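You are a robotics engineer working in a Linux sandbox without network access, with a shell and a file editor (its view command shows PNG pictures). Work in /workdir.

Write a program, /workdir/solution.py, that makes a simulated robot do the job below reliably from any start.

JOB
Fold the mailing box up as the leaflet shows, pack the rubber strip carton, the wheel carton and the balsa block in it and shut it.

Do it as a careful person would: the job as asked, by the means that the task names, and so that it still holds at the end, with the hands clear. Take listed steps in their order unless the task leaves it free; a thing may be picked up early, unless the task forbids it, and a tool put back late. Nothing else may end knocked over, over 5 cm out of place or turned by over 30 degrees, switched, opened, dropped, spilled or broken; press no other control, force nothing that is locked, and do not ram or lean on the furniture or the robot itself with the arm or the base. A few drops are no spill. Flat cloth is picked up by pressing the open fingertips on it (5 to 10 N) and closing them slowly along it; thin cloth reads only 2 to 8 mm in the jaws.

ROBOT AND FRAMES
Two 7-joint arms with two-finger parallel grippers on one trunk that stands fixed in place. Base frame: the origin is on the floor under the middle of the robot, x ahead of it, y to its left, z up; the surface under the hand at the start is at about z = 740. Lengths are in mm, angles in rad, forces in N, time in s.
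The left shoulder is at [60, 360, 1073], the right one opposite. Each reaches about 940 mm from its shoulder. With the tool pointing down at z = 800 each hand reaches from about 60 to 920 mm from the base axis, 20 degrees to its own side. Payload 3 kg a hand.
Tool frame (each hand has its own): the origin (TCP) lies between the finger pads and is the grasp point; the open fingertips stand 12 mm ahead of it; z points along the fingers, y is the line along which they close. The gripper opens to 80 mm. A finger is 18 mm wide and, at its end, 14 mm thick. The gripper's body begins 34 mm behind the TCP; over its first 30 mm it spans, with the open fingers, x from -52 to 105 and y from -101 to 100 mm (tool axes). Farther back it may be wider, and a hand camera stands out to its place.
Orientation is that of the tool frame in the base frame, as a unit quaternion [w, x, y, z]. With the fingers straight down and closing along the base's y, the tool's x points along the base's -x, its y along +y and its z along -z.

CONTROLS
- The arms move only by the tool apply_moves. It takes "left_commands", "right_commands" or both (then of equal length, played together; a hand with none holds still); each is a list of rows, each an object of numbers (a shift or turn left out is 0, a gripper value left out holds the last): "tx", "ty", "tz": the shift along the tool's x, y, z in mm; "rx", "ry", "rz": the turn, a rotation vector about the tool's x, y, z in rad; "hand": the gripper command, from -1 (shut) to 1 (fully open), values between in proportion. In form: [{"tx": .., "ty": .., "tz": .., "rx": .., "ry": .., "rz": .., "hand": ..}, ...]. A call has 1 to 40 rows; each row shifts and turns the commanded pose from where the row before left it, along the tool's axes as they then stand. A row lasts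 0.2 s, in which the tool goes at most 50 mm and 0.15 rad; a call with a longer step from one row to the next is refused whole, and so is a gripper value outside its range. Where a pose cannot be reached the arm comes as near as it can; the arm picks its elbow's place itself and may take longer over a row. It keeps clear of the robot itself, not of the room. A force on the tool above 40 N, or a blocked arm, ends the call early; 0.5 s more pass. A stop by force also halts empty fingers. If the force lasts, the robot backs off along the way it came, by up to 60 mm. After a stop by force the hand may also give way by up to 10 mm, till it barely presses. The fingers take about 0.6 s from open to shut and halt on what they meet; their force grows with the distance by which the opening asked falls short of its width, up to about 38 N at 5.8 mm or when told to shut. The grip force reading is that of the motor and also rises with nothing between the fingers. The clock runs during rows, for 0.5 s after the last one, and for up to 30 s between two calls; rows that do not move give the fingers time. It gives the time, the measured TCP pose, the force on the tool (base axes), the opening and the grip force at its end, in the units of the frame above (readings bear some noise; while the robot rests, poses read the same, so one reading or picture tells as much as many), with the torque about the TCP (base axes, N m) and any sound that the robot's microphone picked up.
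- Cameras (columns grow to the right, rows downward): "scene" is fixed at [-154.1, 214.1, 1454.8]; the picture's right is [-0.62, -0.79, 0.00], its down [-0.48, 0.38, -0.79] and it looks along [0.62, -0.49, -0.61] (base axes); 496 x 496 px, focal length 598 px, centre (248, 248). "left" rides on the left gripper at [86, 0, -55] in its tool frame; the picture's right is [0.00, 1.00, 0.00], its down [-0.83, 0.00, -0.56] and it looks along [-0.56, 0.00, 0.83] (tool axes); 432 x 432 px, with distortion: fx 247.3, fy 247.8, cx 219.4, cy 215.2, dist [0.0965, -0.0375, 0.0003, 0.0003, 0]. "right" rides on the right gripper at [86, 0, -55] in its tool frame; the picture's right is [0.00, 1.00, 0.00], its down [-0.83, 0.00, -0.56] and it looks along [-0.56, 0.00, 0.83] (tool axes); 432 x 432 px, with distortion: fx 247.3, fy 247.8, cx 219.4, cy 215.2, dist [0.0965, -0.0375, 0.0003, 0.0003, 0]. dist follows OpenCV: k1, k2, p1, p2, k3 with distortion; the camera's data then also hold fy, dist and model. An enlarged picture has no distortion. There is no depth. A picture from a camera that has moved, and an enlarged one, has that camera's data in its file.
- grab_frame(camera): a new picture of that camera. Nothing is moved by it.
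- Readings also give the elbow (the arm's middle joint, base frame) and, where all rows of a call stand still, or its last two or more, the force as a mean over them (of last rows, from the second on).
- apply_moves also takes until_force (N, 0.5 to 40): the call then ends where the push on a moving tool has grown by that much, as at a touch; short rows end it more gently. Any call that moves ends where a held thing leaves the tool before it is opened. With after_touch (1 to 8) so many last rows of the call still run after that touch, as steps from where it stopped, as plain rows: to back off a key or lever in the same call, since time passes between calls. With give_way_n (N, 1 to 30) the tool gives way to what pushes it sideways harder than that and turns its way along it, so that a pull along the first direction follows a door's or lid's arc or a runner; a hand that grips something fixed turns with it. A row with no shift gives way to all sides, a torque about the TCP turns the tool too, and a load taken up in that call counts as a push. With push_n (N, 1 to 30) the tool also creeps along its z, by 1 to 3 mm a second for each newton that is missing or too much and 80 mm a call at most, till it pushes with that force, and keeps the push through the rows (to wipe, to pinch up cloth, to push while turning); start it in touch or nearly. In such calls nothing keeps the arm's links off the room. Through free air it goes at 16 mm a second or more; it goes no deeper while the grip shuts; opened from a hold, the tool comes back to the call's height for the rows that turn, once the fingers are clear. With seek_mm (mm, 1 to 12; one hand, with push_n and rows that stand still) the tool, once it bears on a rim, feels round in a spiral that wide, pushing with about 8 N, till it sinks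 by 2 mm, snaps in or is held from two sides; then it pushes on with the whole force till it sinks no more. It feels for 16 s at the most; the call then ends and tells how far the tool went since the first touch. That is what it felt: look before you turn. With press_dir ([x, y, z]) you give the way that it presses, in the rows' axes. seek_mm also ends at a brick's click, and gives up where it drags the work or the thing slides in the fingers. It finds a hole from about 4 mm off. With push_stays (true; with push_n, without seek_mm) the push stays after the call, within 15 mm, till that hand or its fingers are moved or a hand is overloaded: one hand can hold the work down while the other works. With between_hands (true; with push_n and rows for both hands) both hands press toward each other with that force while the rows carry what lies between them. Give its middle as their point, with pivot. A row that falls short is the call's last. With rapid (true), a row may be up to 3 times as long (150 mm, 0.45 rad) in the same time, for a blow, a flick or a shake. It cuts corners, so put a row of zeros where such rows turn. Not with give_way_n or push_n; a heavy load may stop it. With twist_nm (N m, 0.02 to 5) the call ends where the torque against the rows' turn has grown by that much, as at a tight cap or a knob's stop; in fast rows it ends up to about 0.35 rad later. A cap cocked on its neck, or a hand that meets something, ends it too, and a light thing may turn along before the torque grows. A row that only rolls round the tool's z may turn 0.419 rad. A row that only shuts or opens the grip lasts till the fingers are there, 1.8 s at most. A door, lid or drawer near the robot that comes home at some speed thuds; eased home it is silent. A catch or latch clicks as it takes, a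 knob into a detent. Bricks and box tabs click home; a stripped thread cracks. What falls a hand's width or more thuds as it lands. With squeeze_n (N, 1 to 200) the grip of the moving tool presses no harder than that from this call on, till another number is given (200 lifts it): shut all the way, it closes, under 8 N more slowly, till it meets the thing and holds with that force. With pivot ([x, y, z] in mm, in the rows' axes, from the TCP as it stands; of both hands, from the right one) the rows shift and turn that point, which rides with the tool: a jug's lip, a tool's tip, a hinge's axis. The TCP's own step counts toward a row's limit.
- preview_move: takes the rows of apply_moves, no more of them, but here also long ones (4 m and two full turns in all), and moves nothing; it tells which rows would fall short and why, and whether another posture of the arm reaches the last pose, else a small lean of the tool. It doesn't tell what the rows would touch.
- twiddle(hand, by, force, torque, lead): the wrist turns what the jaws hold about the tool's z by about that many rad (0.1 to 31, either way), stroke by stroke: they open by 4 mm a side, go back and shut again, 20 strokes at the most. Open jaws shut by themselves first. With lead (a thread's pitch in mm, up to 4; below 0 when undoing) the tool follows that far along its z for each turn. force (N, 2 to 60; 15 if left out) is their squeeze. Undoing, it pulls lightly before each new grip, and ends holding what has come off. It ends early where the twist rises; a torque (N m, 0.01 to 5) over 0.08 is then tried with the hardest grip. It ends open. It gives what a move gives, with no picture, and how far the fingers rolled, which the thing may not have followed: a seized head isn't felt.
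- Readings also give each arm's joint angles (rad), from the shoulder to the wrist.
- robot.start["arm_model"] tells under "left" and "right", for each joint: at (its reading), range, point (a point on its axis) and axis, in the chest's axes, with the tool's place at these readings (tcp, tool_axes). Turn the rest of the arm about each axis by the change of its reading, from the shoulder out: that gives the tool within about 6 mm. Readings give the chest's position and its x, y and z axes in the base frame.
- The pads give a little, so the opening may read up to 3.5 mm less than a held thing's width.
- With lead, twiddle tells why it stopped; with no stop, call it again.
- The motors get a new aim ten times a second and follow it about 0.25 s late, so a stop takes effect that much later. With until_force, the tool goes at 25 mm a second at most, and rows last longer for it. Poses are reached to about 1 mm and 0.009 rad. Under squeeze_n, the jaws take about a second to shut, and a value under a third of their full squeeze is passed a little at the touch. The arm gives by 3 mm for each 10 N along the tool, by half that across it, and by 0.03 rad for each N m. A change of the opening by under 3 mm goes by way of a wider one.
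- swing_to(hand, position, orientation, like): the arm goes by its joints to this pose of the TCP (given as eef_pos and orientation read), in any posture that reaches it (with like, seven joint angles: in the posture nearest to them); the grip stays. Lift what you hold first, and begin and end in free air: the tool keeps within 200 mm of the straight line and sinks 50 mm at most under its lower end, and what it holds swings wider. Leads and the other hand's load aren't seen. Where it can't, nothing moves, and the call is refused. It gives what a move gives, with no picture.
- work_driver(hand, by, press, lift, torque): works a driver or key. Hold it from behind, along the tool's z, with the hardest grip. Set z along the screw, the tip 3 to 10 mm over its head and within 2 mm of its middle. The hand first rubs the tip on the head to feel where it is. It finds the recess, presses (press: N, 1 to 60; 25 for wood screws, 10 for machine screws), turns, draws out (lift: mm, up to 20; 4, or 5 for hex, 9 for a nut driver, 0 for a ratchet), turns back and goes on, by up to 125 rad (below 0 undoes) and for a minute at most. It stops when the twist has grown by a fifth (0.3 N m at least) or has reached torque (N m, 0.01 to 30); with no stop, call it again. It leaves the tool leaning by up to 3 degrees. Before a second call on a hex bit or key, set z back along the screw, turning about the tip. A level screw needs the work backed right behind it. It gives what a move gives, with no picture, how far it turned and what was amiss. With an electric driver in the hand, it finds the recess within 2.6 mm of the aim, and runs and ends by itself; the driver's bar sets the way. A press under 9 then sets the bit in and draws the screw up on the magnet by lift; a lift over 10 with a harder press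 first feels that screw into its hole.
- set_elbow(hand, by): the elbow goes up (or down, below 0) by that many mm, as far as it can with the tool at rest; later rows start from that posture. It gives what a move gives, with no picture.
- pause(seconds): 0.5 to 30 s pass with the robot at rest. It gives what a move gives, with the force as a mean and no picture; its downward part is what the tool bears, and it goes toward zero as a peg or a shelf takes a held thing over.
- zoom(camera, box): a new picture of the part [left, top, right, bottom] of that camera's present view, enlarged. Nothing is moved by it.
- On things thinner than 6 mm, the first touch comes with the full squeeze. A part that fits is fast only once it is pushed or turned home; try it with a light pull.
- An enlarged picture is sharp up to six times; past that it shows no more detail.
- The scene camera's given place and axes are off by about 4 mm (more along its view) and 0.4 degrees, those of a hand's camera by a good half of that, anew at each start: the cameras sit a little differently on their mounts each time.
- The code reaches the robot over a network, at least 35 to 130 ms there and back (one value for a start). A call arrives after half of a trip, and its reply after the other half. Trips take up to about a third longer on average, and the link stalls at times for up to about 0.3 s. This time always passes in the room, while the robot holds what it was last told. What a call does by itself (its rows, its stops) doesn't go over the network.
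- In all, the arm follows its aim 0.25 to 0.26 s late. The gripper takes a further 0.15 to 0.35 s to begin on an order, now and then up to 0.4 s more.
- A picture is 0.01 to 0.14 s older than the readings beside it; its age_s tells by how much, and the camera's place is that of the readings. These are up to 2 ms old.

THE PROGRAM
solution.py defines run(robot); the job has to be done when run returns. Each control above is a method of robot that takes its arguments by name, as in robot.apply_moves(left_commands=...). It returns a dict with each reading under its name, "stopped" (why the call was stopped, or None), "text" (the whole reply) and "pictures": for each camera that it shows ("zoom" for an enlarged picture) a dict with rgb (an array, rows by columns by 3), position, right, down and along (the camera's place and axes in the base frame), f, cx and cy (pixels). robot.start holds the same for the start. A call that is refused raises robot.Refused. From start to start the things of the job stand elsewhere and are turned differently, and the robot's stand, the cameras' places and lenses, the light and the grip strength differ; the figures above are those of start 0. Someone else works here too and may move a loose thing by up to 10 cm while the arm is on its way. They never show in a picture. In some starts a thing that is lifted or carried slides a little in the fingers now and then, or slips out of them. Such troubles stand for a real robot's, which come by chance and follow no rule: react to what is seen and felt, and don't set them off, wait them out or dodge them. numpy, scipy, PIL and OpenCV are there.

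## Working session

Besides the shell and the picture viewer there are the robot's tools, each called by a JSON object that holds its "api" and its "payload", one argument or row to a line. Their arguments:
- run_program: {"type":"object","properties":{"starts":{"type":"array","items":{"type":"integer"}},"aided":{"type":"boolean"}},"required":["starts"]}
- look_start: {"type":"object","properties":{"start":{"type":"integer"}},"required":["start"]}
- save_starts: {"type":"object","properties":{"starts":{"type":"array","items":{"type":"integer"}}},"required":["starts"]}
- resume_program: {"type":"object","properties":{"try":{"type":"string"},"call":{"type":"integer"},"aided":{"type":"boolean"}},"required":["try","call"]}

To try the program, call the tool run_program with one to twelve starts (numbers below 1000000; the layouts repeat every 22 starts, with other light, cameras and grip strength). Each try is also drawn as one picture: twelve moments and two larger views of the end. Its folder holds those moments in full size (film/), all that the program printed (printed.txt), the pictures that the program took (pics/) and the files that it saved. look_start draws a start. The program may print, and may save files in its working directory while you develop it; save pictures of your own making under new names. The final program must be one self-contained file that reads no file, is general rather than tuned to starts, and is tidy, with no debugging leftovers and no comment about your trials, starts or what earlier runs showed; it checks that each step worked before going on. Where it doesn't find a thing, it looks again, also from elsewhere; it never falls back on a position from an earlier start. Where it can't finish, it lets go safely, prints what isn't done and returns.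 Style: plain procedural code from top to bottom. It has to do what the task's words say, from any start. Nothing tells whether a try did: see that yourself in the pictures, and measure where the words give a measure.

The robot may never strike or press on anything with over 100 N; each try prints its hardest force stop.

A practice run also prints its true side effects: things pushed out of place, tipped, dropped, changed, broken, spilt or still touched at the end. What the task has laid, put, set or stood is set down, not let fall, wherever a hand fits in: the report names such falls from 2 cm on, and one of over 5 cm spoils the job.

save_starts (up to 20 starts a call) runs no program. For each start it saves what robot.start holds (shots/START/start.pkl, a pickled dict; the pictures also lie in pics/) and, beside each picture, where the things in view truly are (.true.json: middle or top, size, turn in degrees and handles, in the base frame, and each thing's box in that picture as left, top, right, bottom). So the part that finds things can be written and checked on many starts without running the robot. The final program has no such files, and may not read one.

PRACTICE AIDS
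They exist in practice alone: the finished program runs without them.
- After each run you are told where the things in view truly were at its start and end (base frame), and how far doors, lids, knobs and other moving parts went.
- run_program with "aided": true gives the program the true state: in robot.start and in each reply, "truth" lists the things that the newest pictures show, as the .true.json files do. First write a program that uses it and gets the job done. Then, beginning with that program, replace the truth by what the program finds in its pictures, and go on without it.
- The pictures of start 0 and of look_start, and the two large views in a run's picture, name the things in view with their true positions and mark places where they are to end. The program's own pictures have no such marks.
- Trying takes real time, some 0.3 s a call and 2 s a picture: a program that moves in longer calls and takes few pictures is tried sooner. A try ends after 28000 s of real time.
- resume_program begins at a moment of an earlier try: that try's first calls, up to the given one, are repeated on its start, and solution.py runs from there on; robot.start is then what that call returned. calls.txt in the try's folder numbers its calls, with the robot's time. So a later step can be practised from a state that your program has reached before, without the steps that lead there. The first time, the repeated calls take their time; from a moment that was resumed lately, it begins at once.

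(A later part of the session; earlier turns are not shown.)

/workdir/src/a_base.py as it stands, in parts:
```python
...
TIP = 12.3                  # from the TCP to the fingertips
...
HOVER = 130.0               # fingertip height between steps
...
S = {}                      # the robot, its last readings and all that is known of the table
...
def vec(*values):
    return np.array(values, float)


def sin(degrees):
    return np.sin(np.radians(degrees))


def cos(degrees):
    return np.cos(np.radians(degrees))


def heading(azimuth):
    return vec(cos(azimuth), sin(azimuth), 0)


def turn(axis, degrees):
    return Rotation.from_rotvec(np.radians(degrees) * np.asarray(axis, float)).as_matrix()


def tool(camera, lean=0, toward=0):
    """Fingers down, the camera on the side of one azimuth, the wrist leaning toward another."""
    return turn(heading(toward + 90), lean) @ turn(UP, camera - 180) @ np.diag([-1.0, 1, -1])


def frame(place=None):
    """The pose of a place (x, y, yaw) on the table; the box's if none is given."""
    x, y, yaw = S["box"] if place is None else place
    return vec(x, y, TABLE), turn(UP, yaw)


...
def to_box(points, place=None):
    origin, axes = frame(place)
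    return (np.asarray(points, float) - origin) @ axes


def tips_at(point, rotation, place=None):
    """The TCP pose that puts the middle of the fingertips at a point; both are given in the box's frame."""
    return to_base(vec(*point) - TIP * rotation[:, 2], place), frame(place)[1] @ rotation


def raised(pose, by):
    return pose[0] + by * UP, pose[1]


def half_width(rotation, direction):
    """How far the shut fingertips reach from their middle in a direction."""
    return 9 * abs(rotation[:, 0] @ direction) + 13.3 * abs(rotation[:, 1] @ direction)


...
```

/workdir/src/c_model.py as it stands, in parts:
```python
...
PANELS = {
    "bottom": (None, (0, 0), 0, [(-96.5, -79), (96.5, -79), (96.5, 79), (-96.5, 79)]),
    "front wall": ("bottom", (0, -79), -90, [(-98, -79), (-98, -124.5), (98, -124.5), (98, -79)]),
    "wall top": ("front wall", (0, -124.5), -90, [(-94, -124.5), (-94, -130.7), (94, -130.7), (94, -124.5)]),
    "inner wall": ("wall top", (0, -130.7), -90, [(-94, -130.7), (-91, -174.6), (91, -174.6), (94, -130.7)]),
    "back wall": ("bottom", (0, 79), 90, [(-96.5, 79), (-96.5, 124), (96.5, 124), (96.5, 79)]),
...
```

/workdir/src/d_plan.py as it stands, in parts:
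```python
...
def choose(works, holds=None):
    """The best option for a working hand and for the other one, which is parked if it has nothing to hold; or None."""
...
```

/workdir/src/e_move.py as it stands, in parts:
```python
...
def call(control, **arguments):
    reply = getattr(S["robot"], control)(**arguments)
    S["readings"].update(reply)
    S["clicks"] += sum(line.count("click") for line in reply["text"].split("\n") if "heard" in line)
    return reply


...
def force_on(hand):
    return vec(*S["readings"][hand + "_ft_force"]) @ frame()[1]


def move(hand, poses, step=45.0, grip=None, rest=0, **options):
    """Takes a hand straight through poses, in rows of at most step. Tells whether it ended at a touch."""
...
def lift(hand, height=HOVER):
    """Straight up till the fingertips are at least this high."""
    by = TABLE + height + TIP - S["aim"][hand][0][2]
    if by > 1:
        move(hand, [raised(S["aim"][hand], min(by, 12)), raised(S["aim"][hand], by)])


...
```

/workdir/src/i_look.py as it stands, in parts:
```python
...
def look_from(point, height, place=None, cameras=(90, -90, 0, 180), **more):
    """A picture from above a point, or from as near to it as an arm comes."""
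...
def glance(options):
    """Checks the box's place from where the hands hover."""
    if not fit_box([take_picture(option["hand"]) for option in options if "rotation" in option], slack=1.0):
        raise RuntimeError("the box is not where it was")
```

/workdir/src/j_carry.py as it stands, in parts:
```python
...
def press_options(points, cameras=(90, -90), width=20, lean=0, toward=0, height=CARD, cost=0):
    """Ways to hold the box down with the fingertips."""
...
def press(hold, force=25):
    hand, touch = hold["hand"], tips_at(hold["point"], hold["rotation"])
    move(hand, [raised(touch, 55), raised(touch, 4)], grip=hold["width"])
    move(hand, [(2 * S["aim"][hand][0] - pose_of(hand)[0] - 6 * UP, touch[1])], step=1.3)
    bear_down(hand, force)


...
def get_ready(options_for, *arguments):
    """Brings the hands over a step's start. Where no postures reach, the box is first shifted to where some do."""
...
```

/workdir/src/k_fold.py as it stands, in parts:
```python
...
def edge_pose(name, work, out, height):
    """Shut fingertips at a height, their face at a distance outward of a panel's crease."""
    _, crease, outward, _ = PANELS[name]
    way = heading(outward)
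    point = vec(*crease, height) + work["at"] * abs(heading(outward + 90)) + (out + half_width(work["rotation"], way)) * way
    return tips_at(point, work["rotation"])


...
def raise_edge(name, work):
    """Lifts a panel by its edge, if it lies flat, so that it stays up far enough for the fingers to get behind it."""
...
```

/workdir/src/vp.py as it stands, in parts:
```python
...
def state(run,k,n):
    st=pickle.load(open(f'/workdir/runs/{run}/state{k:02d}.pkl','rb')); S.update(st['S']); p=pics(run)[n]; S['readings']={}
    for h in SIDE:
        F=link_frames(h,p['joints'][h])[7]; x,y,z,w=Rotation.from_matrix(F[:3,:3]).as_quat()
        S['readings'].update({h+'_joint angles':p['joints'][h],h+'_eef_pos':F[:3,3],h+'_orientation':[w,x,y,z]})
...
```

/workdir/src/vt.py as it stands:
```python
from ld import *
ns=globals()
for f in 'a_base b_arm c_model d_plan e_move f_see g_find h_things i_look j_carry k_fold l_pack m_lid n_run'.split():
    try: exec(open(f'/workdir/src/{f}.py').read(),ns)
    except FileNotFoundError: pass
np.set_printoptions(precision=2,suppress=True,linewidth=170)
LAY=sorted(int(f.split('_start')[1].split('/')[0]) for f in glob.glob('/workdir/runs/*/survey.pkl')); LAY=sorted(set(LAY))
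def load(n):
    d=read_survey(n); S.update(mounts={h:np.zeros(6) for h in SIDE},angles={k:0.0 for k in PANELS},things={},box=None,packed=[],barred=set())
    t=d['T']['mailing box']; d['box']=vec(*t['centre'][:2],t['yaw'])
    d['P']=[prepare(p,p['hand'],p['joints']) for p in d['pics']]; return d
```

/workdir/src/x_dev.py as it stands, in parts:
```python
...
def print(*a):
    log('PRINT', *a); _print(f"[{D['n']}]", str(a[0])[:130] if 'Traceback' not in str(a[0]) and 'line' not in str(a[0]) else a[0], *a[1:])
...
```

```bash
cd /workdir/src; ./lg 050_start13 307 420 200
```

```text
307 ===== 12 crease the right wing
307 CARRY [564.5 114. 20.] [600. 60. 40.]
307 go l90@-96,-20 r-
309 fit True (53, 76) moved [-0.1 0.5 0.3] [-0.6 -0.3] yaw -0.3
310 l [-96.7 -19.9 73.5] F [-1.5 0.5 1.2] w 33.6 | o [0.4 -0.3 0.7] | LS89 RS90 LF90 RF90 LB91 RB88 FW89 WT83 IW96 LW89 | [-0.6 -0.3] yaw -0.3
311 l [-96.4 -19.5 23.2] F [-1. -0.1 0.1] w 33.6 | o [-0.2 0.4 0.7] | LS89 RS90 LF90 RF90 LB91 RB88 FW89 WT83 IW96 LW89 | [-0.6 -0.3] yaw -0.3
312 l [-95.3 -20.1 23.2] F [0.8 -0.3 0.9] w 2.8 | o [0.6 -0.4 -0.6] | LS89 RS90 LF90 RF90 LB91 RB88 FW89 WT83 IW96 LW89 | [1.6 -0.1] yaw -0.3 z 1
313 l [-68.7 -115.1 23.] F [0.1 -0.1 -0.2] w 2.8 | o [1.1 0.1 -0.5] | LS90 RS90 LF90 RF90 LB91 RB88 FW89 WT83 IW96 LW89 | [15.7 -62.9] yaw 19.7 z 1
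314 l [-96. -20.1 23.3] F [-0.6 0.7 0.3] w 29.7 | o [0.7 0.3 0.7] | LS90 RS90 LF90 RF90 LB91 RB88 FW89 WT83 IW96 LW89 | [0.6 0.8] yaw 0.0
315 l [-96.4 -20. 129.7] F [1. 0.1 -0.7] w 29.7 | o [0.9 0.3 0.4] | LS90 RS90 LF90 RF90 LB91 RB88 FW89 WT83 IW96 LW89 | [0.6 0.8] yaw 0.0
315 go l- r-
317 fit True (135, 138) moved [0.3 0.5 -0.] [0. 0.6] yaw 0.0
317 go l90@243 r-90@-58,168
321 fit True (76, 91) moved [-2.1 -0.1 -0.4] [1.7 -0.7] yaw 0.4
322 r [-57.7 167.6 6.9] F [-0.1 0.6 -0.1] w 20.1 | o [0.3 0.5 -0.2] | LS90 RS90 LF90 RF90 LB91 RB88 FW89 WT83 IW96 LW88 | [1.7 -0.7] yaw 0.4
323 r [-57.5 168.5 2.8] F [-1.8 -1.4 3.9] w 20.1 | o [-0.2 0.4 0.1] | LS90 RS90 LF90 RF90 LB91 RB88 FW89 WT83 IW96 LW86 | [1.7 -0.7] yaw 0.4 z 1
324 r [-57.5 168.6 2.7] F [-4.5 -2.9 12.4] w 20.1 | o [-0.1 0.7 0.1] | LS90 RS90 LF90 RF90 LB91 RB88 FW89 WT83 IW96 LW86 | [1.7 -0.7] yaw 0.4 z 1
325 r [-57.5 168.6 2.6] F [-7.3 -5. 22.7] w 20.1 | o [-0.2 -0.5 -0.2] | LS90 RS90 LF90 RF90 LB91 RB88 FW89 WT83 IW96 LW86 | [1.7 -0.7] yaw 0.4 z 1
326 l [154.8 242.4 4.4] F [-0.8 0.8 -0.5] w 0.0 | o [-8.4 -4.6 24.2] | LS90 RS90 LF90 RF90 LB91 RB88 FW89 WT83 IW96 LW86 | [1.7 -0.7] yaw 0.4 z 1
327 l [150.6 242.3 2.4] F [-0.4 0.3 1.] w 0.0 | o [-7.4 -4.6 21.2] | LS90 RS90 LF90 RF90 LB91 RB88 FW89 WT83 IW96 LW86 | [1.7 -0.7] yaw 0.4 z 1
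328 l [145.1 242.5 1.5] F [-0.6 -0.7 0.5] w 0.0 | o [-6.1 -4.3 22.2] | LS90 RS90 LF90 RF90 LB91 RB88 FW89 WT83 IW96 LW86 | [1.7 -0.7] yaw 0.4 z 1
329 l [141.7 242.6 1.5] F [2.9 -1.6 0.7] w 0.0 | o [-6.1 -4.1 22.3] | LS90 RS90 LF90 RF90 LB91 RB88 FW89 WT83 IW96 LW86 | [1.7 -0.7] yaw 0.4 z 1
330 l [140.8 243.2 1.3] F [7.7 -0.7 1.] w 0.0 | o [-7.2 -3.8 22.1] | LS90 RS90 LF90 RF90 LB91 RB88 FW89 WT83 IW96 LW86 | [2.4 0.] yaw 0.4 z 1
331 l [136.1 245.9 15.1] F [12.1 4.3 -1.1] w 0.0 | o [-8.5 -3.4 22.6] | LS90 RS90 LF90 RF90 LB91 RB88 FW89 WT83 IW96 LW86 RW22 | [3.8 0.2] yaw 1.4 z 1
332 l [146.8 243.4 3.9] F [0.2 -0.4 -0.4] w 0.0 | o [-8. -2.1 23.2] | LS90 RS90 LF90 RF90 LB91 RB88 FW89 WT83 IW96 LW86 RW12 | [3.8 0.2] yaw 1.4 z 1
333 l [139. 243.3 2.1] F [4.6 -0.9 0.2] w 0.0 | o [-7.3 -3.5 23.] | LS90 RS90 LF90 RF90 LB91 RB88 FW89 WT83 IW96 LW86 RW13 | [3.8 0.2] yaw 1.4 z 1
334 l [84.8 242.7 19.1] F [1.6 0.9 5.4] w 0.0 | o [-8.5 -3.4 22.2] | LS90 RS90 LF90 RF90 LB91 RB88 FW89 WT83 IW96 LW86 RW138 | [4.4 0.9] yaw 1.4 z 1
335 l [80. 242.7 12.2] F [-0.8 -0.1 4.5] w 0.0 | o [-8.5 -2.3 21.8] | LS90 RS90 LF90 RF90 LB91 RB88 FW89 WT83 IW96 LW86 RW157 | [4.4 0.9] yaw 1.4 z 1
336 l [80. 242.8 11.9] F [0.5 -1.1 3.9] w 0.0 | o [-6.5 -3. 20.7] | LS90 RS90 LF90 RF90 LB91 RB88 FW89 WT83 IW96 LW86 RW158 | [4.4 0.9] yaw 1.4 z 1
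337 l [120.3 243.6 22.6] F [0.3 0.1 0.] w 0.0 | o [-6. -2.3 21.7] | LS90 RS90 LF90 RF90 LB91 RB88 FW89 WT83 IW96 LW86 RW94 | [4.4 0.9] yaw 1.4 z 1
338 l [120.7 243.2 130.6] F [-0. 0.1 0.5] w 0.0 | o [-7. -2.5 22.] | LS90 RS90 LF90 RF90 LB91 RB88 FW89 WT83 IW96 LW86 RW94 | [4.4 0.9] yaw 1.4 z 1
339 r [-57.5 168.5 129.5] F [1.2 -0.2 -0.3] w 19.9 | o [0.1 0. -0.1] | LS90 RS90 LF90 RF90 LB91 RB88 FW89 WT83 IW96 LW86 RW94 | [4.4 0.9] yaw 1.4 z 1
339 go l- r-
342 fit True (112, 115) moved [2.9 3. 1.5] [0.3 0.4] yaw -0.1 z 1
342 angle right wing 93.0 score 0.19 | LS90 RS90 LF90 RF90 LB91 RB88 FW89 WT83 IW96 LW86 RW94
342 done crease the right wing cpu 3 LS90 RS90 LF90 RF90 LB91 RB88 FW89 WT83 IW96 LW86 RW94 [0.3 0.4] yaw -0.1 z 1
342 ===== 13 crease the flap
342 go l0@58 r180@-58,185
346 fit True (86, 96) moved [-0.9 -0.5 0.] [1.3 0.2] yaw -0.1 z 1
347 r [-57.7 185.7 8.4] F [0.2 -0.1 -0.1] w 19.9 | o [0.4 -0.3 -0.4] | LS90 RS90 LF90 RF90 LB91 RB88 FW89 WT83 IW96 LW86 RW94 | [1.3 0.2] yaw -0.1 z 1
348 r [-58.1 184.8 2.8] F [-2.8 -1.9 6.9] w 19.9 | o [-0.4 -0.2 -0.8] | LS90 RS90 LF90 RF90 LB91 RB88 FW89 WT83 IW96 LW86 RW94 | [1.3 0.2] yaw -0.1 z 1
349 r [-57.7 185. 2.6] F [-5.1 -2. 16.9] w 19.9 | o [-0.9 0.1 0.1] | LS90 RS90 LF90 RF90 LB91 RB88 FW89 WT83 IW96 LW86 RW94 | [1.3 0.2] yaw -0.1 z 1
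350 r [-57.7 184.9 2.6] F [-7.4 -3.3 21.3] w 19.9 | o [0.2 0.7 0.1] | LS90 RS90 LF90 RF90 LB91 RB88 FW89 WT83 IW96 LW86 RW94 | [1.3 0.2] yaw -0.1 z 1
351 r [-57.6 185. 2.6] F [-8.7 -1.9 23.6] w 19.9 | o [0.1 0.3 -0.1] | LS90 RS90 LF90 RF90 LB91 RB88 FW89 WT83 IW96 LW86 RW94 | [1.3 0.2] yaw -0.1 z 1
352 l [56.9 336.3 3.5] F [-0.2 0.8 0.8] w 0.0 | o [-9.8 -3.2 25.6] | LS90 RS90 LF90 RF90 LB91 RB88 FW89 WT83 IW96 LW86 RW94 | [1.3 0.2] yaw -0.1 z 1
353 l [57.8 332.6 2.9] F [-0.1 0.5 -0.9] w 0.0 | o [-8.9 -3. 23.9] | LS90 RS90 LF90 RF90 LB91 RB88 FW89 WT83 IW96 LW86 RW94 | [1.3 0.2] yaw -0.1 z 1
354 l [57.4 326.8 1.3] F [-0.8 -0.1 0.5] w 0.0 | o [-8.5 -1.5 23.2] | LS90 RS90 LF90 RF90 LB91 RB88 FW89 WT83 IW96 LW86 RW94 | [1.3 0.2] yaw -0.1 z 1
355 l [58.1 322.5 1.] F [-0.6 0.9 -0.3] w 0.0 | o [-8.1 -2.1 23.6] | LS90 RS90 LF90 RF90 LB91 RB88 FW89 WT83 IW96 LW86 RW94 | [1.3 0.2] yaw -0.1 z 1
356 l [58.9 321.3 0.9] F [1. 6.9 0.] w 0.0 | o [-6.8 -2.7 23.2] | LS90 RS90 LF90 RF90 LB91 RB88 FW89 WT83 IW96 LW86 RW94 | [0.6 -0.5] yaw -0.1 z 1
357 l [60.8 316.2 14.7] F [6.1 7.8 -1.1] w 0.0 | o [-5.9 -4.4 21.6] | LS90 RS90 LF90 RF90 LB91 RB88 FW89 WT83 IW96 LW86 RW94 FL22 | [-0.7 -2.] yaw -1.1 z 1
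358 l [58.1 328.1 5.1] F [0.4 1. 0.1] w 0.0 | o [-5.6 -3.7 23.8] | LS90 RS90 LF90 RF90 LB91 RB88 FW89 WT83 IW96 LW86 RW94 FL11 | [-0.7 -2.] yaw -1.1 z 1
359 l [58.1 319.3 2.2] F [-1. 0.5 0.4] w 0.0 | o [-4.5 -3.6 23.2] | LS90 RS90 LF90 RF90 LB91 RB88 FW89 WT83 IW96 LW86 RW94 FL11 | [-0.7 -2.] yaw -1.1 z 1
360 l [58.2 260.3 15.3] F [-1.5 -1.5 5.6] w 0.0 | o [-4.7 -3.9 22.1] | LS90 RS90 LF90 RF90 LB91 RB88 FW89 WT83 IW96 LW86 RW94 FL150 | [-0.7 -2.] yaw -1.1 z 1
361 l [58.3 257.6 8.] F [-0. -1.8 4.7] w 0.0 | o [-3.9 -3.2 22.1] | LS90 RS90 LF90 RF90 LB91 RB88 FW89 WT83 IW96 LW86 RW94 FL167 | [-0.7 -2.] yaw -1.1 z 1
362 l [58.4 257.9 7.7] F [0.3 -1.8 4.7] w 0.0 | o [-3.7 -3.6 22.1] | LS90 RS90 LF90 RF90 LB91 RB88 FW89 WT83 IW96 LW86 RW94 FL168 | [-0.7 -2.] yaw -1.1 z 1
363 l [58.1 301.9 24.] F [0.8 0.2 -0.5] w 0.0 | o [-3.4 -4.2 21.6] | LS90 RS90 LF90 RF90 LB91 RB88 FW89 WT83 IW96 LW86 RW94 FL101 | [-0.7 -2.] yaw -1.1 z 1
364 l [57.6 300.4 131.2] F [0.2 0.8 0.2] w 0.0 | o [-2.9 -3.2 21.9] | LS90 RS90 LF90 RF90 LB91 RB88 FW89 WT83 IW96 LW86 RW94 FL101 | [-0.7 -2.] yaw -1.1 z 1
365 r [-58. 184.1 130.8] F [1. -0.6 0.5] w 19.9 | o [0.2 -0.1 -0.4] | LS90 RS90 LF90 RF90 LB91 RB88 FW89 WT83 IW96 LW86 RW94 FL101 | [-1.4 -1.4] yaw -1.1
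365 go l- r-
368 fit True (93, 98) moved [0.5 -1. -0.9] [-1.1 -0.3] yaw -0.2
368 angle flap 101.0 score 0.16 | LS90 RS90 LF90 RF90 LB91 RB88 FW89 WT83 IW96 LW86 RW94 FL101
368 done crease the flap cpu 2 LS90 RS90 LF90 RF90 LB91 RB88 FW89 WT83 IW96 LW86 RW94 FL101 [-1.1 -0.3] yaw -0.2
368 go l90@0 r-90@-96,-40
372 fit True (60, 93) moved [-0.6 -1.1 -0.1] [0. 0.2] yaw -0.1
373 r [-96.3 -41.9 72.6] F [0.2 -0.3 0.2] w 34.0 | o [0.1 0. -0.7] | LS90 RS90 LF90 RF90 LB91 RB88 FW89 WT83 IW96 LW86 RW94 FL101 | [0. 0.2] yaw -0.1
374 r [-96.2 -40.8 22.8] F [0.3 0.2 0.5] w 34.0 | o [-0.6 -0.3 0.6] | LS90 RS90 LF90 RF90 LB91 RB88 FW89 WT83 IW96 LW86 RW94 FL101 | [0. 0.2] yaw -0.1
375 r [-96.2 -40.8 22.6] F [0.2 -0.4 0.1] w 2.4 | o [0.2 -0.1 -0.5] | LS90 RS90 LF90 RF90 LB91 RB88 FW89 WT83 IW96 LW86 RW94 FL101 | [0. 0.2] yaw -0.1
376 r [-96. -40.8 22.6] F [-1.9 -0.5 12.4] w 2.4 | o [0.2 0.4 -0.6] | LS90 RS90 LF90 RF90 LB91 RB88 FW89 WT83 IW96 LW86 RW94 FL101 | [0. 0.2] yaw -0.1
377 r [-96. -40.9 22.6] F [-2.4 -0.6 13.8] w 2.4 | o [0.2 -0.3 -0.9] | LS90 RS90 LF90 RF90 LB91 RB88 FW89 WT83 IW96 LW86 RW94 FL101 | [0. 0.2] yaw -0.1
378 r [-95.8 -40.9 22.5] F [-6.2 -1.1 19.1] w 2.4 | o [-0.5 -0.5 0.2] | LS90 RS90 LF90 RF90 LB91 RB88 FW89 WT83 IW96 LW86 RW94 FL101 | [0. 0.2] yaw -0.1
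379 l [0. 294.7 3.4] F [-0.5 0. -0.3] w 0.0 | o [-5.7 1.1 20.5] | LS90 RS90 LF90 RF90 LB91 RB88 FW89 WT83 IW96 LW86 RW94 FL101 | [0.7 1.] yaw -0.1
380 l [-0.3 290.6 2.6] F [-0.3 -0.2 0.4] w 0.0 | o [-4.8 -0.7 18.7] | LS90 RS90 LF90 RF90 LB91 RB88 FW89 WT83 IW96 LW86 RW94 FL101 | [0.7 1.] yaw -0.1
381 l [-0. 284.2 1.7] F [0.5 0.3 -0.3] w 0.0 | o [-3.9 0.5 19.2] | LS90 RS90 LF90 RF90 LB91 RB88 FW89 WT83 IW96 LW86 RW94 FL101 | [0.7 1.] yaw -0.1 z 1
382 l [0.8 282.3 0.9] F [2.3 6. -0.5] w 0.0 | o [-4.4 0.3 19.6] | LS90 RS90 LF90 RF90 LB91 RB88 FW89 WT83 IW96 LW86 RW94 FL101 | [1.5 0.3] yaw -0.1
383 l [1.3 263.8 67.9] F [3.4 10.7 4.1] w 0.0 | o [-2.3 -5.8 17.7] | LS90 RS90 LF90 RF90 LB91 RB88 FW89 WT83 IW96 BW6 LID19 LW86 RW94 FL104 | [1. -3.3] yaw -0.1
384 l [-0.6 288.6 4.8] F [0.1 0.4 0.4] w 0.0 | o [-3.5 -5. 18.5] | LS90 RS90 LF90 RF90 LB91 RB88 FW89 WT83 IW96 LID8 LW86 RW94 FL101 | [1.7 -2.5] yaw -0.1 z 1
385 l [0.2 279.7 1.9] F [0.6 -0.9 1.3] w 0.0 | o [-4. -5.9 17.1] | LS90 RS90 LF90 RF90 LB91 RB88 FW89 WT83 IW96 LID8 LW86 RW94 FL101 | [1.7 -2.5] yaw -0.1 z 1
386 l [0. 278.6 3.2] F [-0.3 -0.2 0.] w 0.0 | o [-2.8 -4.9 17.8] | LS90 RS90 LF90 RF90 LB91 RB88 FW89 WT83 IW96 LID8 LW86 RW94 FL101 | [1.7 -2.5] yaw -0.1 z 1
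387 l [0.1 275.5 20.7] F [1.3 2.2 0.4] w 0.0 | o [-2.4 -4.7 17.2] | LS90 RS90 LF90 RF90 LB91 RB88 FW89 WT83 IW96 LID13 LW86 RW94 FL101 | [1.7 -2.5] yaw -0.1 z 1
388 l [-0.3 269.5 44.3] F [0.4 1.2 -0.2] w 0.0 | o [-1.8 -4.2 16.8] | LS90 RS90 LF90 RF90 LB91 RB88 FW89 WT83 IW96 BW2 LID19 LW86 RW94 FL101 | [1.7 -2.5] yaw -0.1 z 1
389 l [-0.5 257.3 73.6] F [-0.2 2. -0.1] w 0.0 | o [-1.1 -3.4 17.] | LS90 RS90 LF90 RF90 LB91 RB88 FW89 WT83 IW96 BW6 LID25 LW86 RW94 FL101 | [1.7 -2.5] yaw -0.1
390 l [-0.7 237.3 106.] F [-0.4 1. -0.3] w 0.0 | o [-1.2 -4.6 16.6] | LS90 RS90 LF90 RF90 LB91 RB88 FW89 WT83 IW96 BW12 LID32 LW86 RW94 FL101 | [1.7 -2.5] yaw -0.1
391 l [0.5 202.1 140.2] F [-0.4 1.9 0.6] w 0.0 | o [-2.3 -4.2 18.] | LS90 RS90 LF90 RF90 LB91 RB88 FW89 WT83 IW96 BW18 LID42 LW86 RW94 FL101 | [1.7 -2.5] yaw -0.1 z 1
392 l [-0.1 162.8 162.6] F [-0.8 1.1 -0.2] w 0.0 | o [-1.2 -4.1 16.5] | LS90 RS90 LF90 RF90 LB91 RB88 FW89 WT83 IW96 BW25 LID51 LW86 RW94 FL101 | [1.7 -2.5] yaw -0.1 z 1
393 l [0.2 116.3 172.6] F [-0.9 0.1 0.6] w 0.0 | o [-2.3 -4.2 18.6] | LS90 RS90 LF90 RF90 LB91 RB88 FW89 WT83 IW96 BW4 LID17 LW86 RW94 FL100 | [2.3 -1.7] yaw -0.1 z 1
394 l [-0.5 73.9 171.] F [-0.2 0.3 -0.9] w 0.0 | o [-0.9 -2.1 16.6] | LS90 RS90 LF90 RF90 LB91 RB88 FW89 WT83 IW96 BW4 LID17 LW86 RW94 FL100 | [2.3 -1.7] yaw -0.1
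395 r [-94.5 -42.5 22.4] F [0.7 0.8 -0.7] w 23.9 | o [0.6 0. 0.8] | LS90 RS90 LF90 RF90 LB91 RB88 FW89 WT83 IW96 BW4 LID17 LW86 RW94 FL100 | [2.3 -1.7] yaw -0.1
396 r [-95.8 -169. 111.9] F [-0.6 -0.1 0.3] w 23.9 | o [-0.1 -0.1 0.3] | LS90 RS90 LF90 RF90 LB91 RB88 FW89 WT83 IW96 BW4 LID17 LW86 RW94 FL100 | [2.3 -1.7] yaw -0.1
397 l [0.4 42.7 161.8] F [-0.3 0.1 0.2] w 0.0 | o [0. -0.4 0.6] | LS90 RS90 LF90 RF90 LB91 RB88 FW89 WT83 IW96 BW4 LID17 LW86 RW94 FL100 | [2.3 -1.7] yaw -0.1
398 l [-0.3 10.7 145.6] F [0.4 -0.6 -0.4] w 0.0 | o [0. 0. 0.2] | LS90 RS90 LF90 RF90 LB91 RB88 FW89 WT83 IW96 BW4 LID17 LW86 RW94 FL100 | [2.3 -1.7] yaw -0.1
399 l [0.4 -11.8 125.6] F [-0.6 -0. -0.2] w 0.0 | o [-0.5 0.4 0.1] | LS90 RS90 LF90 RF90 LB91 RB88 FW89 WT83 IW96 BW4 LID17 LW86 RW94 FL100 | [2.3 -1.7] yaw -0.1
400 l [0. -29.2 100.8] F [0.2 0.7 1.] w 0.0 | o [-1.1 -0. 0.4] | LS90 RS90 LF90 RF90 LB91 RB88 FW89 WT83 IW96 BW4 LID17 LW86 RW94 FL100 | [2.3 -1.7] yaw -0.1
401 l [-0. -37.9 82.7] F [0. 0.5 0.] w 0.0 | o [-0.5 -0.5 0.5] | LS90 RS90 LF90 RF90 LB91 RB88 FW89 WT83 IW96 BW4 LID17 LW86 RW94 FL100 | [2.3 -1.7] yaw -0.1
402 l [0.2 -43.2 63.7] F [-0.7 -0.4 0.5] w 0.0 | o [0.1 0.6 -0.2] | LS90 RS90 LF90 RF90 LB91 RB88 FW89 WT83 IW96 BW4 LID17 LW86 RW94 FL100 | [2.3 -1.7] yaw -0.1
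403 l [0.1 -45.9 47.5] F [-0.6 0.2 -0.4] w 0.0 | o [0.3 -0.5 0.2] | LS90 RS90 LF90 RF90 LB91 RB88 FW89 WT83 IW96 BW4 LID17 LW86 RW94 FL100 | [2.3 -1.7] yaw -0.1
404 l [0.2 -45.8 43.8] F [-0.5 -0.6 -0.4] w 0.0 | o [-0.6 0.5 1.5] | LS90 RS90 LF90 RF90 LB91 RB88 FW89 WT83 IW96 BW4 LID17 LW86 RW94 FL100 | [2.3 -1.7] yaw -0.1
405 l [0.2 -45.7 41.] F [0.3 -0.4 -1.2] w 0.0 | o [0. 0. 0.2] | LS90 RS90 LF90 RF90 LB91 RB88 FW89 WT83 IW96 BW4 LID17 LW86 RW94 FL100 | [2.3 -1.7] yaw -0.1
406 l [0.3 -45.5 36.9] F [0.6 -0.1 -0.3] w 0.0 | o [-0.2 0.6 0.] | LS90 RS90 LF90 RF90 LB91 RB88 FW89 WT83 IW96 BW4 LID17 LW86 RW94 FL100 | [2.3 -1.7] yaw -0.1
407 l [0.3 -45.6 33.3] F [-0.2 0.3 0.1] w 0.0 | o [0.8 -0.8 -1.] | LS90 RS90 LF90 RF90 LB91 RB88 FW89 WT83 IW96 BW4 LID17 LW86 RW94 FL100 | [2.3 -1.7] yaw -0.1
408 l [0.5 -45.7 30.9] F [0. 0. 0.] w 0.0 | o [0.5 -1.3 -0.7] | LS90 RS90 LF90 RF90 LB91 RB88 FW89 WT83 IW96 BW4 LID17 LW86 RW94 FL100 | [2.3 -1.7] yaw -0.1
408 PRINT nothing firm to press on
```

View /workdir/runs/050_start13/film.png

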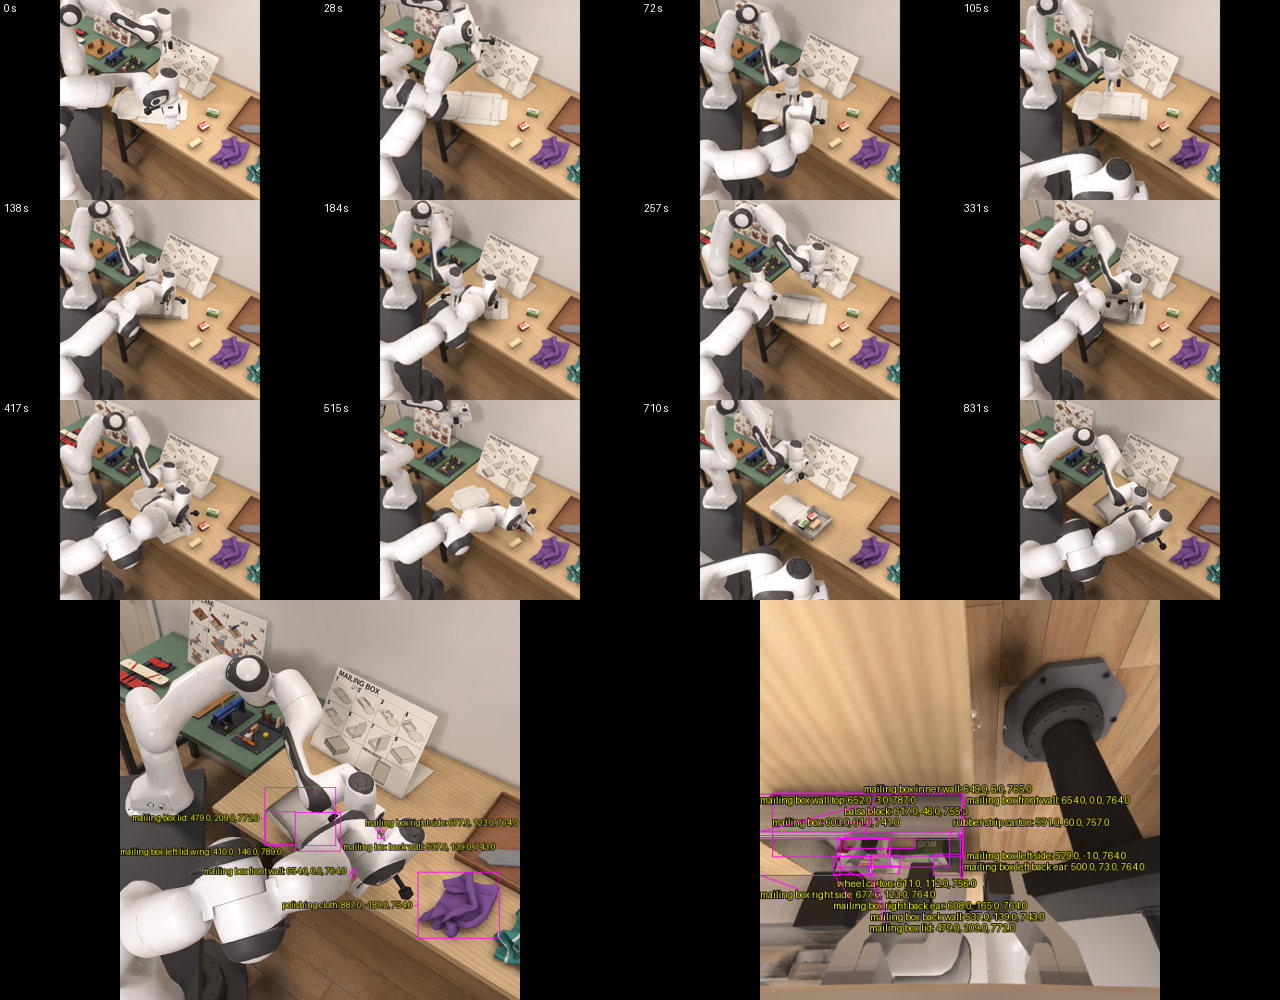

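```bash
cd /workdir/src; cat > /tmp/cam.py <<'E'
import numpy as np, cv2
W=np.array([(6.5,0),(12.5,14),(25,26),(47,37),(127.5,37),(142,0)],float)
def pts(b,t):
    C=np.array([79+45*np.cos(np.radians(b)),1.5+45*np.sin(np.radians(b))]); u=np.array([np.cos(np.radians(t)),np.sin(np.radians(t))]); n=np.array([-u[1],u[0]])
    return C,u,n
for t in range(95,185,5):
    for b in np.arange(0,91,.5):
        C,u,n=pts(b,t); P=(C+W[:,:1]*u+W[:,1:]*n).astype(np.float32)
        if all(cv2.pointPolygonTest(P,(y,z),False)<0 for y in (74.1,77.1) for z in np.arange(5,45.1,2.)): break
    e=C+148*u; f=[(e+38*(np.cos(np.radians(F))*u+np.sin(np.radians(F))*n)).round() for F in (100,80)]
    print(t,'BW',b,'LID',t-b,'end',e.round(),'flap tip',f)
E
python3 /tmp/cam.py; sed -n 366,370p ../runs/050_start13/calls.txt; ls ../runs/050_start13; ls -la --time-style=full-iso ../runs/050_start13 | head -20
```

```text
95 BW 0.0 LID 95.0 end [111. 149.] flap tip [array([ 74., 139.]), array([ 73., 152.])]
100 BW 0.0 LID 100.0 end [ 98. 147.] flap tip [array([ 63., 134.]), array([ 60., 147.])]
105 BW 13.0 LID 92.0 end [ 85. 155.] flap tip [array([ 50., 139.]), array([ 47., 151.])]
110 BW 27.0 LID 83.0 end [ 68. 161.] flap tip [array([ 36., 142.]), array([ 31., 154.])]
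115 BW 46.0 LID 69.0 end [ 48. 168.] flap tip [array([ 17., 146.]), array([ 11., 158.])]
120 BW 55.5 LID 64.5 end [ 30. 167.] flap tip [array([  1., 142.]), array([ -5., 154.])]
125 BW 65.5 LID 59.5 end [ 13. 164.] flap tip [array([-14., 137.]), array([-22., 148.])]
130 BW 72.5 LID 57.5 end [ -3. 158.] flap tip [array([-27., 129.]), array([-36., 139.])]
135 BW 75.5 LID 59.5 end [-14. 150.] flap tip [array([-36., 119.]), array([-46., 128.])]
140 BW 78.0 LID 62.0 end [-25. 141.] flap tip [array([-44., 108.]), array([-54., 116.])]
145 BW 80.5 LID 64.5 end [-35. 131.] flap tip [array([-51.,  96.]), array([-62., 104.])]
150 BW 82.0 LID 68.0 end [-43. 120.] flap tip [array([-56.,  84.]), array([-67.,  91.])]
155 BW 83.5 LID 71.5 end [-50. 109.] flap tip [array([-60.,  72.]), array([-72.,  78.])]
160 BW 84.5 LID 75.5 end [-56.  97.] flap tip [array([-62.,  59.]), array([-75.,  64.])]
165 BW 85.5 LID 79.5 end [-60.  85.] flap tip [array([-64.,  47.]), array([-76.,  50.])]
170 BW 86.0 LID 84.0 end [-64.  72.] flap tip [array([-64.,  34.]), array([-77.,  36.])]
175 BW 87.0 LID 88.0 end [-66.  59.] flap tip [array([-63.,  21.]), array([-76.,  23.])]
180 BW 0.0 LID 180.0 end [-24.   2.] flap tip [array([-17., -36.]), array([-31., -36.])]
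366 764.6 s swing_to
367 768.3 s swing_to
368 768.4 s grab_frame
369 772.2 s swing_to
370 776.0 s swing_to
calls.txt
film
film.png
log.txt
pics
pics.pkl
printed.txt
solution.py
state13.pkl
state14.pkl
total 11660
drwxr-xr-x  4 agent agent    4096 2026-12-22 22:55:15.506141997 +0000 .
drwxr-xr-x 68 agent agent    4096 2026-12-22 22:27:35.302071973 +0000 ..
-rw-r--r--  1 agent agent    9255 1970-01-01 00:00:00.000000000 +0000 calls.txt
drwxr-xr-x  2 agent agent    4096 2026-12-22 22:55:15.490141997 +0000 film
-rw-r--r--  1 agent agent 1278281 1970-01-01 00:00:00.000000000 +0000 film.png
-rw-r--r--  1 agent agent   17134 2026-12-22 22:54:20.273526486 +0000 log.txt
drwxr-xr-x  2 agent agent    4096 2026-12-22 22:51:33.876305989 +0000 pics
-rw-r--r--  1 agent agent 5648921 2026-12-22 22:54:20.274139668 +0000 pics.pkl
-rw-r--r--  1 agent agent     110 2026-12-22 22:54:20.274139668 +0000 printed.txt
-rw-r--r--  1 agent agent  751026 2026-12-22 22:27:35.307664675 +0000 solution.py
-rw-r--r--  1 agent agent 2096042 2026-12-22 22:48:53.931436908 +0000 state13.pkl
-rw-r--r--  1 agent agent 2096015 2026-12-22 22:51:18.006932789 +0000 state14.pkl
```

```bash
cd /workdir/src; cat > m_lid.py <<'E'


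# ---------------------------------------------------------------- the lid

# As they go round together: the angles of the back wall and of the lid, how far from the lid's crease the fingers
# push, and how far the hand leans back. From the ninth on, the wings ride on the ears and pull the back wall up.
LID_WAY = [(0, 8, 135, 0), (0, 13, 135, 0), (2, 19, 135, 0), (6, 25, 134, 5), (12, 32, 132, 10), (18, 42, 128, 15), (25, 51, 122, 20),
           (31, 60, 116, 25), (36, 69, 112, 30), (42, 72, 112, 30), (52, 66, 113, 30), (63, 61, 114, 30), (72, 58, 115, 30),
           (78, 62, 115, 30), (82, 68, 115, 30), (85, 75, 115, 25), (87, 83, 115, 20), (89, 88, 115, 15), (90, 90, 115, 10)]
LID_HELD = 14               # for so many of them the other hand holds the box


def lid_pose(work, back, lid, along, lean):
    """Where the fingers stand when they have pushed the lid round so far: first by its edge, then by its face."""
    rotation = turn(heading(180), lean) @ work["rotation"]
    crease, outward = vec(work["at"], 79 + 45 * cos(back), 1.5 + 45 * sin(back)), vec(0, cos(back + lid), sin(back + lid))
    if back + lid + lean < 90:
        point = crease + 148 * outward + (148 - along) * rotation[:, 2] + (8 + 2 * sin(back + lid)) * vec(0, cos(lean), -sin(lean))
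    else:
        face = np.cross(outward, heading(0))
        point = crease + along * outward + (1.5 + half_width(rotation, face)) * face
    return tips_at(np.maximum(point, [-np.inf, -np.inf, 3]), rotation)


def lid_options():
    works = [dict(at=at, rotation=tool(90), cost=abs(at) / 3, spare=list(PANELS), held=5) for at in (-30, 0, 30)]
    for work in works:
        work["poses"] = [edge_pose("lid", work, 161, height) for height in (HOVER, 1)] + [lid_pose(work, *LID_WAY[k]) for k in (5, 9, LID_HELD - 1, -1)]
    holds = press_options([(-30, -69), (0, -69), (30, -69)], [-90], width=50, lean=35, toward=-90, height=47.5)
    for hold in holds:
        hold.update(spare=list(PANELS), poses=[tips_at(hold["point"] + [0, -100, 90], hold["rotation"]), hold["poses"][1]])
    return works, holds


def shut_lid():
    """Brings the back wall and the lid up and over, so that the wings and the flap go in, and presses the lid down."""
    chosen = work, hold = get_ready(lid_options)
    hand = work["hand"]
    glance(chosen)
    press(hold)
    raise_edge("lid", work)
    for way in LID_WAY[:LID_HELD]:
        move(hand, [lid_pose(work, *way)], step=12, rest=3)
    move(hold["hand"], [raised(S["aim"][hold["hand"]], 10), hold["poses"][0]])
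    for way in LID_WAY[LID_HELD:]:
        move(hand, [lid_pose(work, *way)], step=6, rest=3)
    for _ in range(3):
        if force_on(hand)[2] < 12:
            move(hand, [raised(S["aim"][hand], -2.5)], step=2, rest=3)
    call("pause", seconds=10)
    for by in (4, 4, 6, 20):
        move(hand, [raised(S["aim"][hand], by)], step=5, rest=2)
    lift(hand, 200)
    call("pause", seconds=5)
    look_from(vec(0, 0), 400)
E
cat > /tmp/x2.py <<'E'

def experiment():
    try: shut_lid()
    except RuntimeError as e: print(e)
E
cat > /tmp/t.py <<'E'
exec(open('/workdir/src/vp.py').read().split("if __name__")[0])
state('050_start13',14,368)
c=choose(*lid_options()); print(c and [(o['hand'],o.get('at'),o.get('point')) for o in c])
for w in LID_WAY:
    p,r=lid_pose(c[0],*w); print(w,to_box(p+TIP*r[:,2]),(frame()[1].T@r)[:,2])
E
python3 /tmp/t.py; ./mkd ../runs/050_start13/state14.pkl /tmp/x2.py
```

```text
[('left', 0, None), ('right', None, array([-30.  , -69.  ,  52.66]))]
(0, 8, 135, 0) [  0.   278.84   9.1 ] [ 0.  0. -1.]
(0, 13, 135, 0) [ -0.   276.66  21.79] [ 0.  0. -1.]
(2, 19, 135, 0) [ -0.   270.86  43.11] [ 0.  0. -1.]
(6, 25, 134, 5) [ -0.   258.39  67.7 ] [-0.   -0.09 -1.  ]
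(12, 32, 132, 10) [  0.   235.95  96.28] [-0.   -0.17 -0.98]
(18, 42, 128, 15) [  0.   200.02 121.74] [-0.   -0.26 -0.97]
(25, 51, 122, 20) [ -0.   159.44 136.37] [-0.   -0.34 -0.94]
(31, 60, 116, 25) [  0.   125.14 140.83] [-0.   -0.42 -0.91]
(36, 69, 112, 30) [  0.    94.01 138.17] [-0.   -0.5  -0.87]
(42, 72, 112, 30) [  0.    73.09 136.69] [-0.   -0.5  -0.87]
(52, 66, 113, 30) [  0.    59.19 139.68] [-0.   -0.5  -0.87]
(63, 61, 114, 30) [  0.    40.2  139.15] [-0.   -0.5  -0.87]
(72, 58, 115, 30) [  0.    22.49 135.34] [-0.   -0.5  -0.87]
(78, 62, 115, 30) [  0.     2.23 121.78] [-0.   -0.5  -0.87]
(82, 68, 115, 30) [  0.   -13.58 104.86] [-0.   -0.5  -0.87]
(85, 75, 115, 25) [  0.   -24.36  87.81] [-0.   -0.42 -0.91]
(87, 83, 115, 20) [  0.   -31.37  69.42] [-0.   -0.34 -0.94]
(89, 88, 115, 15) [  0.   -34.88  55.88] [-0.   -0.26 -0.97]
(90, 90, 115, 10) [  0.   -36.    49.56] [-0.   -0.17 -0.98]
resume at call 368 after crease the flap
```

{"api": "resume_program", "payload": {
  "try": "050_start13",
  "call": 368,
  "aided": true
}}

```text
start 13: the program ran to its end; ended at 870 s after 50 calls; force stops 0; side effects: none; picture: runs/051_start13/film.png
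truly, at the start (base frame, mm): mailing box middle [544.0, 217.0, 741.0], turned 75.0 degrees; rubber strip carton middle [865.0, 116.0, 754.0], turned 153.0 degrees; mailing box inside top [543.0, 217.0, 743.0], turned 75.0 degrees; wheel carton middle [782.0, 15.0, 753.0], turned 27.0 degrees; balsa block middle [706.0, -98.0, 752.0], turned 28.0 degrees; box leaflet middle [759.0, 470.0, 873.0], turned -50.0 degrees; mailing box right side middle [575.0, 332.0, 741.0], turned to 0.0 degrees (shut 90.0, open 0.0); mailing box right front ear middle [676.0, 305.0, 741.0], turned to -0.0 degrees (shut 90.0, open 0.0); mailing box right back ear middle [477.0, 358.0, 741.0], turned to 0.0 degrees (shut 90.0, open 0.0); mailing box front wall middle [643.0, 191.0, 741.0], turned to -0.0 degrees (shut 90.0, open 0.0); mailing box back wall middle [446.0, 243.0, 741.0], turned to -0.0 degrees (shut 90.0, open 0.0); mailing box wall top middle [668.0, 184.0, 741.0], turned to -0.0 degrees (shut 90.0, open 0.0); mailing box inner wall middle [692.0, 178.0, 741.0], turned to 0.0 degrees (shut 90.0, open 0.0); mailing box right lid wing middle [378.0, 374.0, 741.0], turned to 0.0 degrees (shut 90.0, open 0.0); mailing box lid middle [353.0, 268.0, 741.0], turned to -0.0 degrees (shut 90.0, open 0.0); mailing box left side middle [514.0, 102.0, 741.0], turned to 0.0 degrees (shut 90.0, open 0.0)
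truly, at the end (base frame, mm): mailing box middle [605.0, 59.0, 742.0], turned 40.0 degrees; rubber strip carton middle [552.0, 58.0, 757.0], turned -133.0 degrees; mailing box inside top [604.0, 60.0, 743.0], turned 40.0 degrees; wheel carton middle [613.0, 110.0, 756.0], turned 32.0 degrees; balsa block middle [618.0, 43.0, 755.0], turned 41.0 degrees; mailing box left back ear middle [502.0, 71.0, 764.0], turned to 90.6 degrees (shut 90.0, open 0.0); mailing box right back ear middle [610.0, 163.0, 764.0], turned to 87.8 degrees (shut 90.0, open 0.0); mailing box wall top middle [654.0, 0.0, 786.0], turned to 93.4 degrees (shut 90.0, open 0.0); mailing box left side middle [531.0, -3.0, 764.0], turned to 89.7 degrees (shut 90.0, open 0.0); mailing box right side middle [679.0, 120.0, 764.0], turned to 89.8 degrees (shut 90.0, open 0.0); mailing box back wall middle [540.0, 137.0, 741.0], turned to -0.0 degrees (shut 90.0, open 0.0); mailing box inner wall middle [651.0, 3.0, 764.0], turned to 85.7 degrees (shut 90.0, open 0.0); mailing box front wall middle [656.0, -2.0, 764.0], turned to 89.4 degrees (shut 90.0, open 0.0); mailing box left lid wing middle [407.0, 150.0, 770.0], turned to 86.1 degrees (shut 90.0, open 0.0); mailing box right lid wing middle [548.0, 268.0, 770.0], turned to 94.4 degrees (shut 90.0, open 0.0); mailing box lid middle [478.0, 210.0, 753.0], turned to 9.0 degrees (shut 90.0, open 0.0)
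truly, parts that move: mailing box right side turns from 90 (shut) to 0 (open) degrees: 0 at the start, 0 to 90.1 on the way, 89.8 at the end; mailing box right front ear turns from 90 (shut) to 0 (open) degrees: -0 at the start, -0 to -0 on the way, -0 at the end; mailing box right back ear turns from 90 (shut) to 0 (open) degrees: 0 at the start, 0 to 87.9 on the way, 87.8 at the end; mailing box front wall turns from 90 (shut) to 0 (open) degrees: -0 at the start, -0 to 90.6 on the way, 89.4 at the end; mailing box back wall turns from 90 (shut) to 0 (open) degrees: -0 at the start, -0.2 to 2.6 on the way, -0 at the end; mailing box wall top turns from 90 (shut) to 0 (open) degrees: -0 at the start, -0 to 93.4 on the way, 93.4 at the end; mailing box inner wall turns from 90 (shut) to 0 (open) degrees: 0 at the start, 0 to 96 on the way, 85.7 at the end; mailing box right lid wing turns from 90 (shut) to 0 (open) degrees: 0 at the start, 0 to 158.3 on the way, 94.4 at the end
t 869.4 LS90 RS90 LF90 RF90 LB91 RB88 FW89 WT93 IW86 LID9 LW86 RW94 FL101
```

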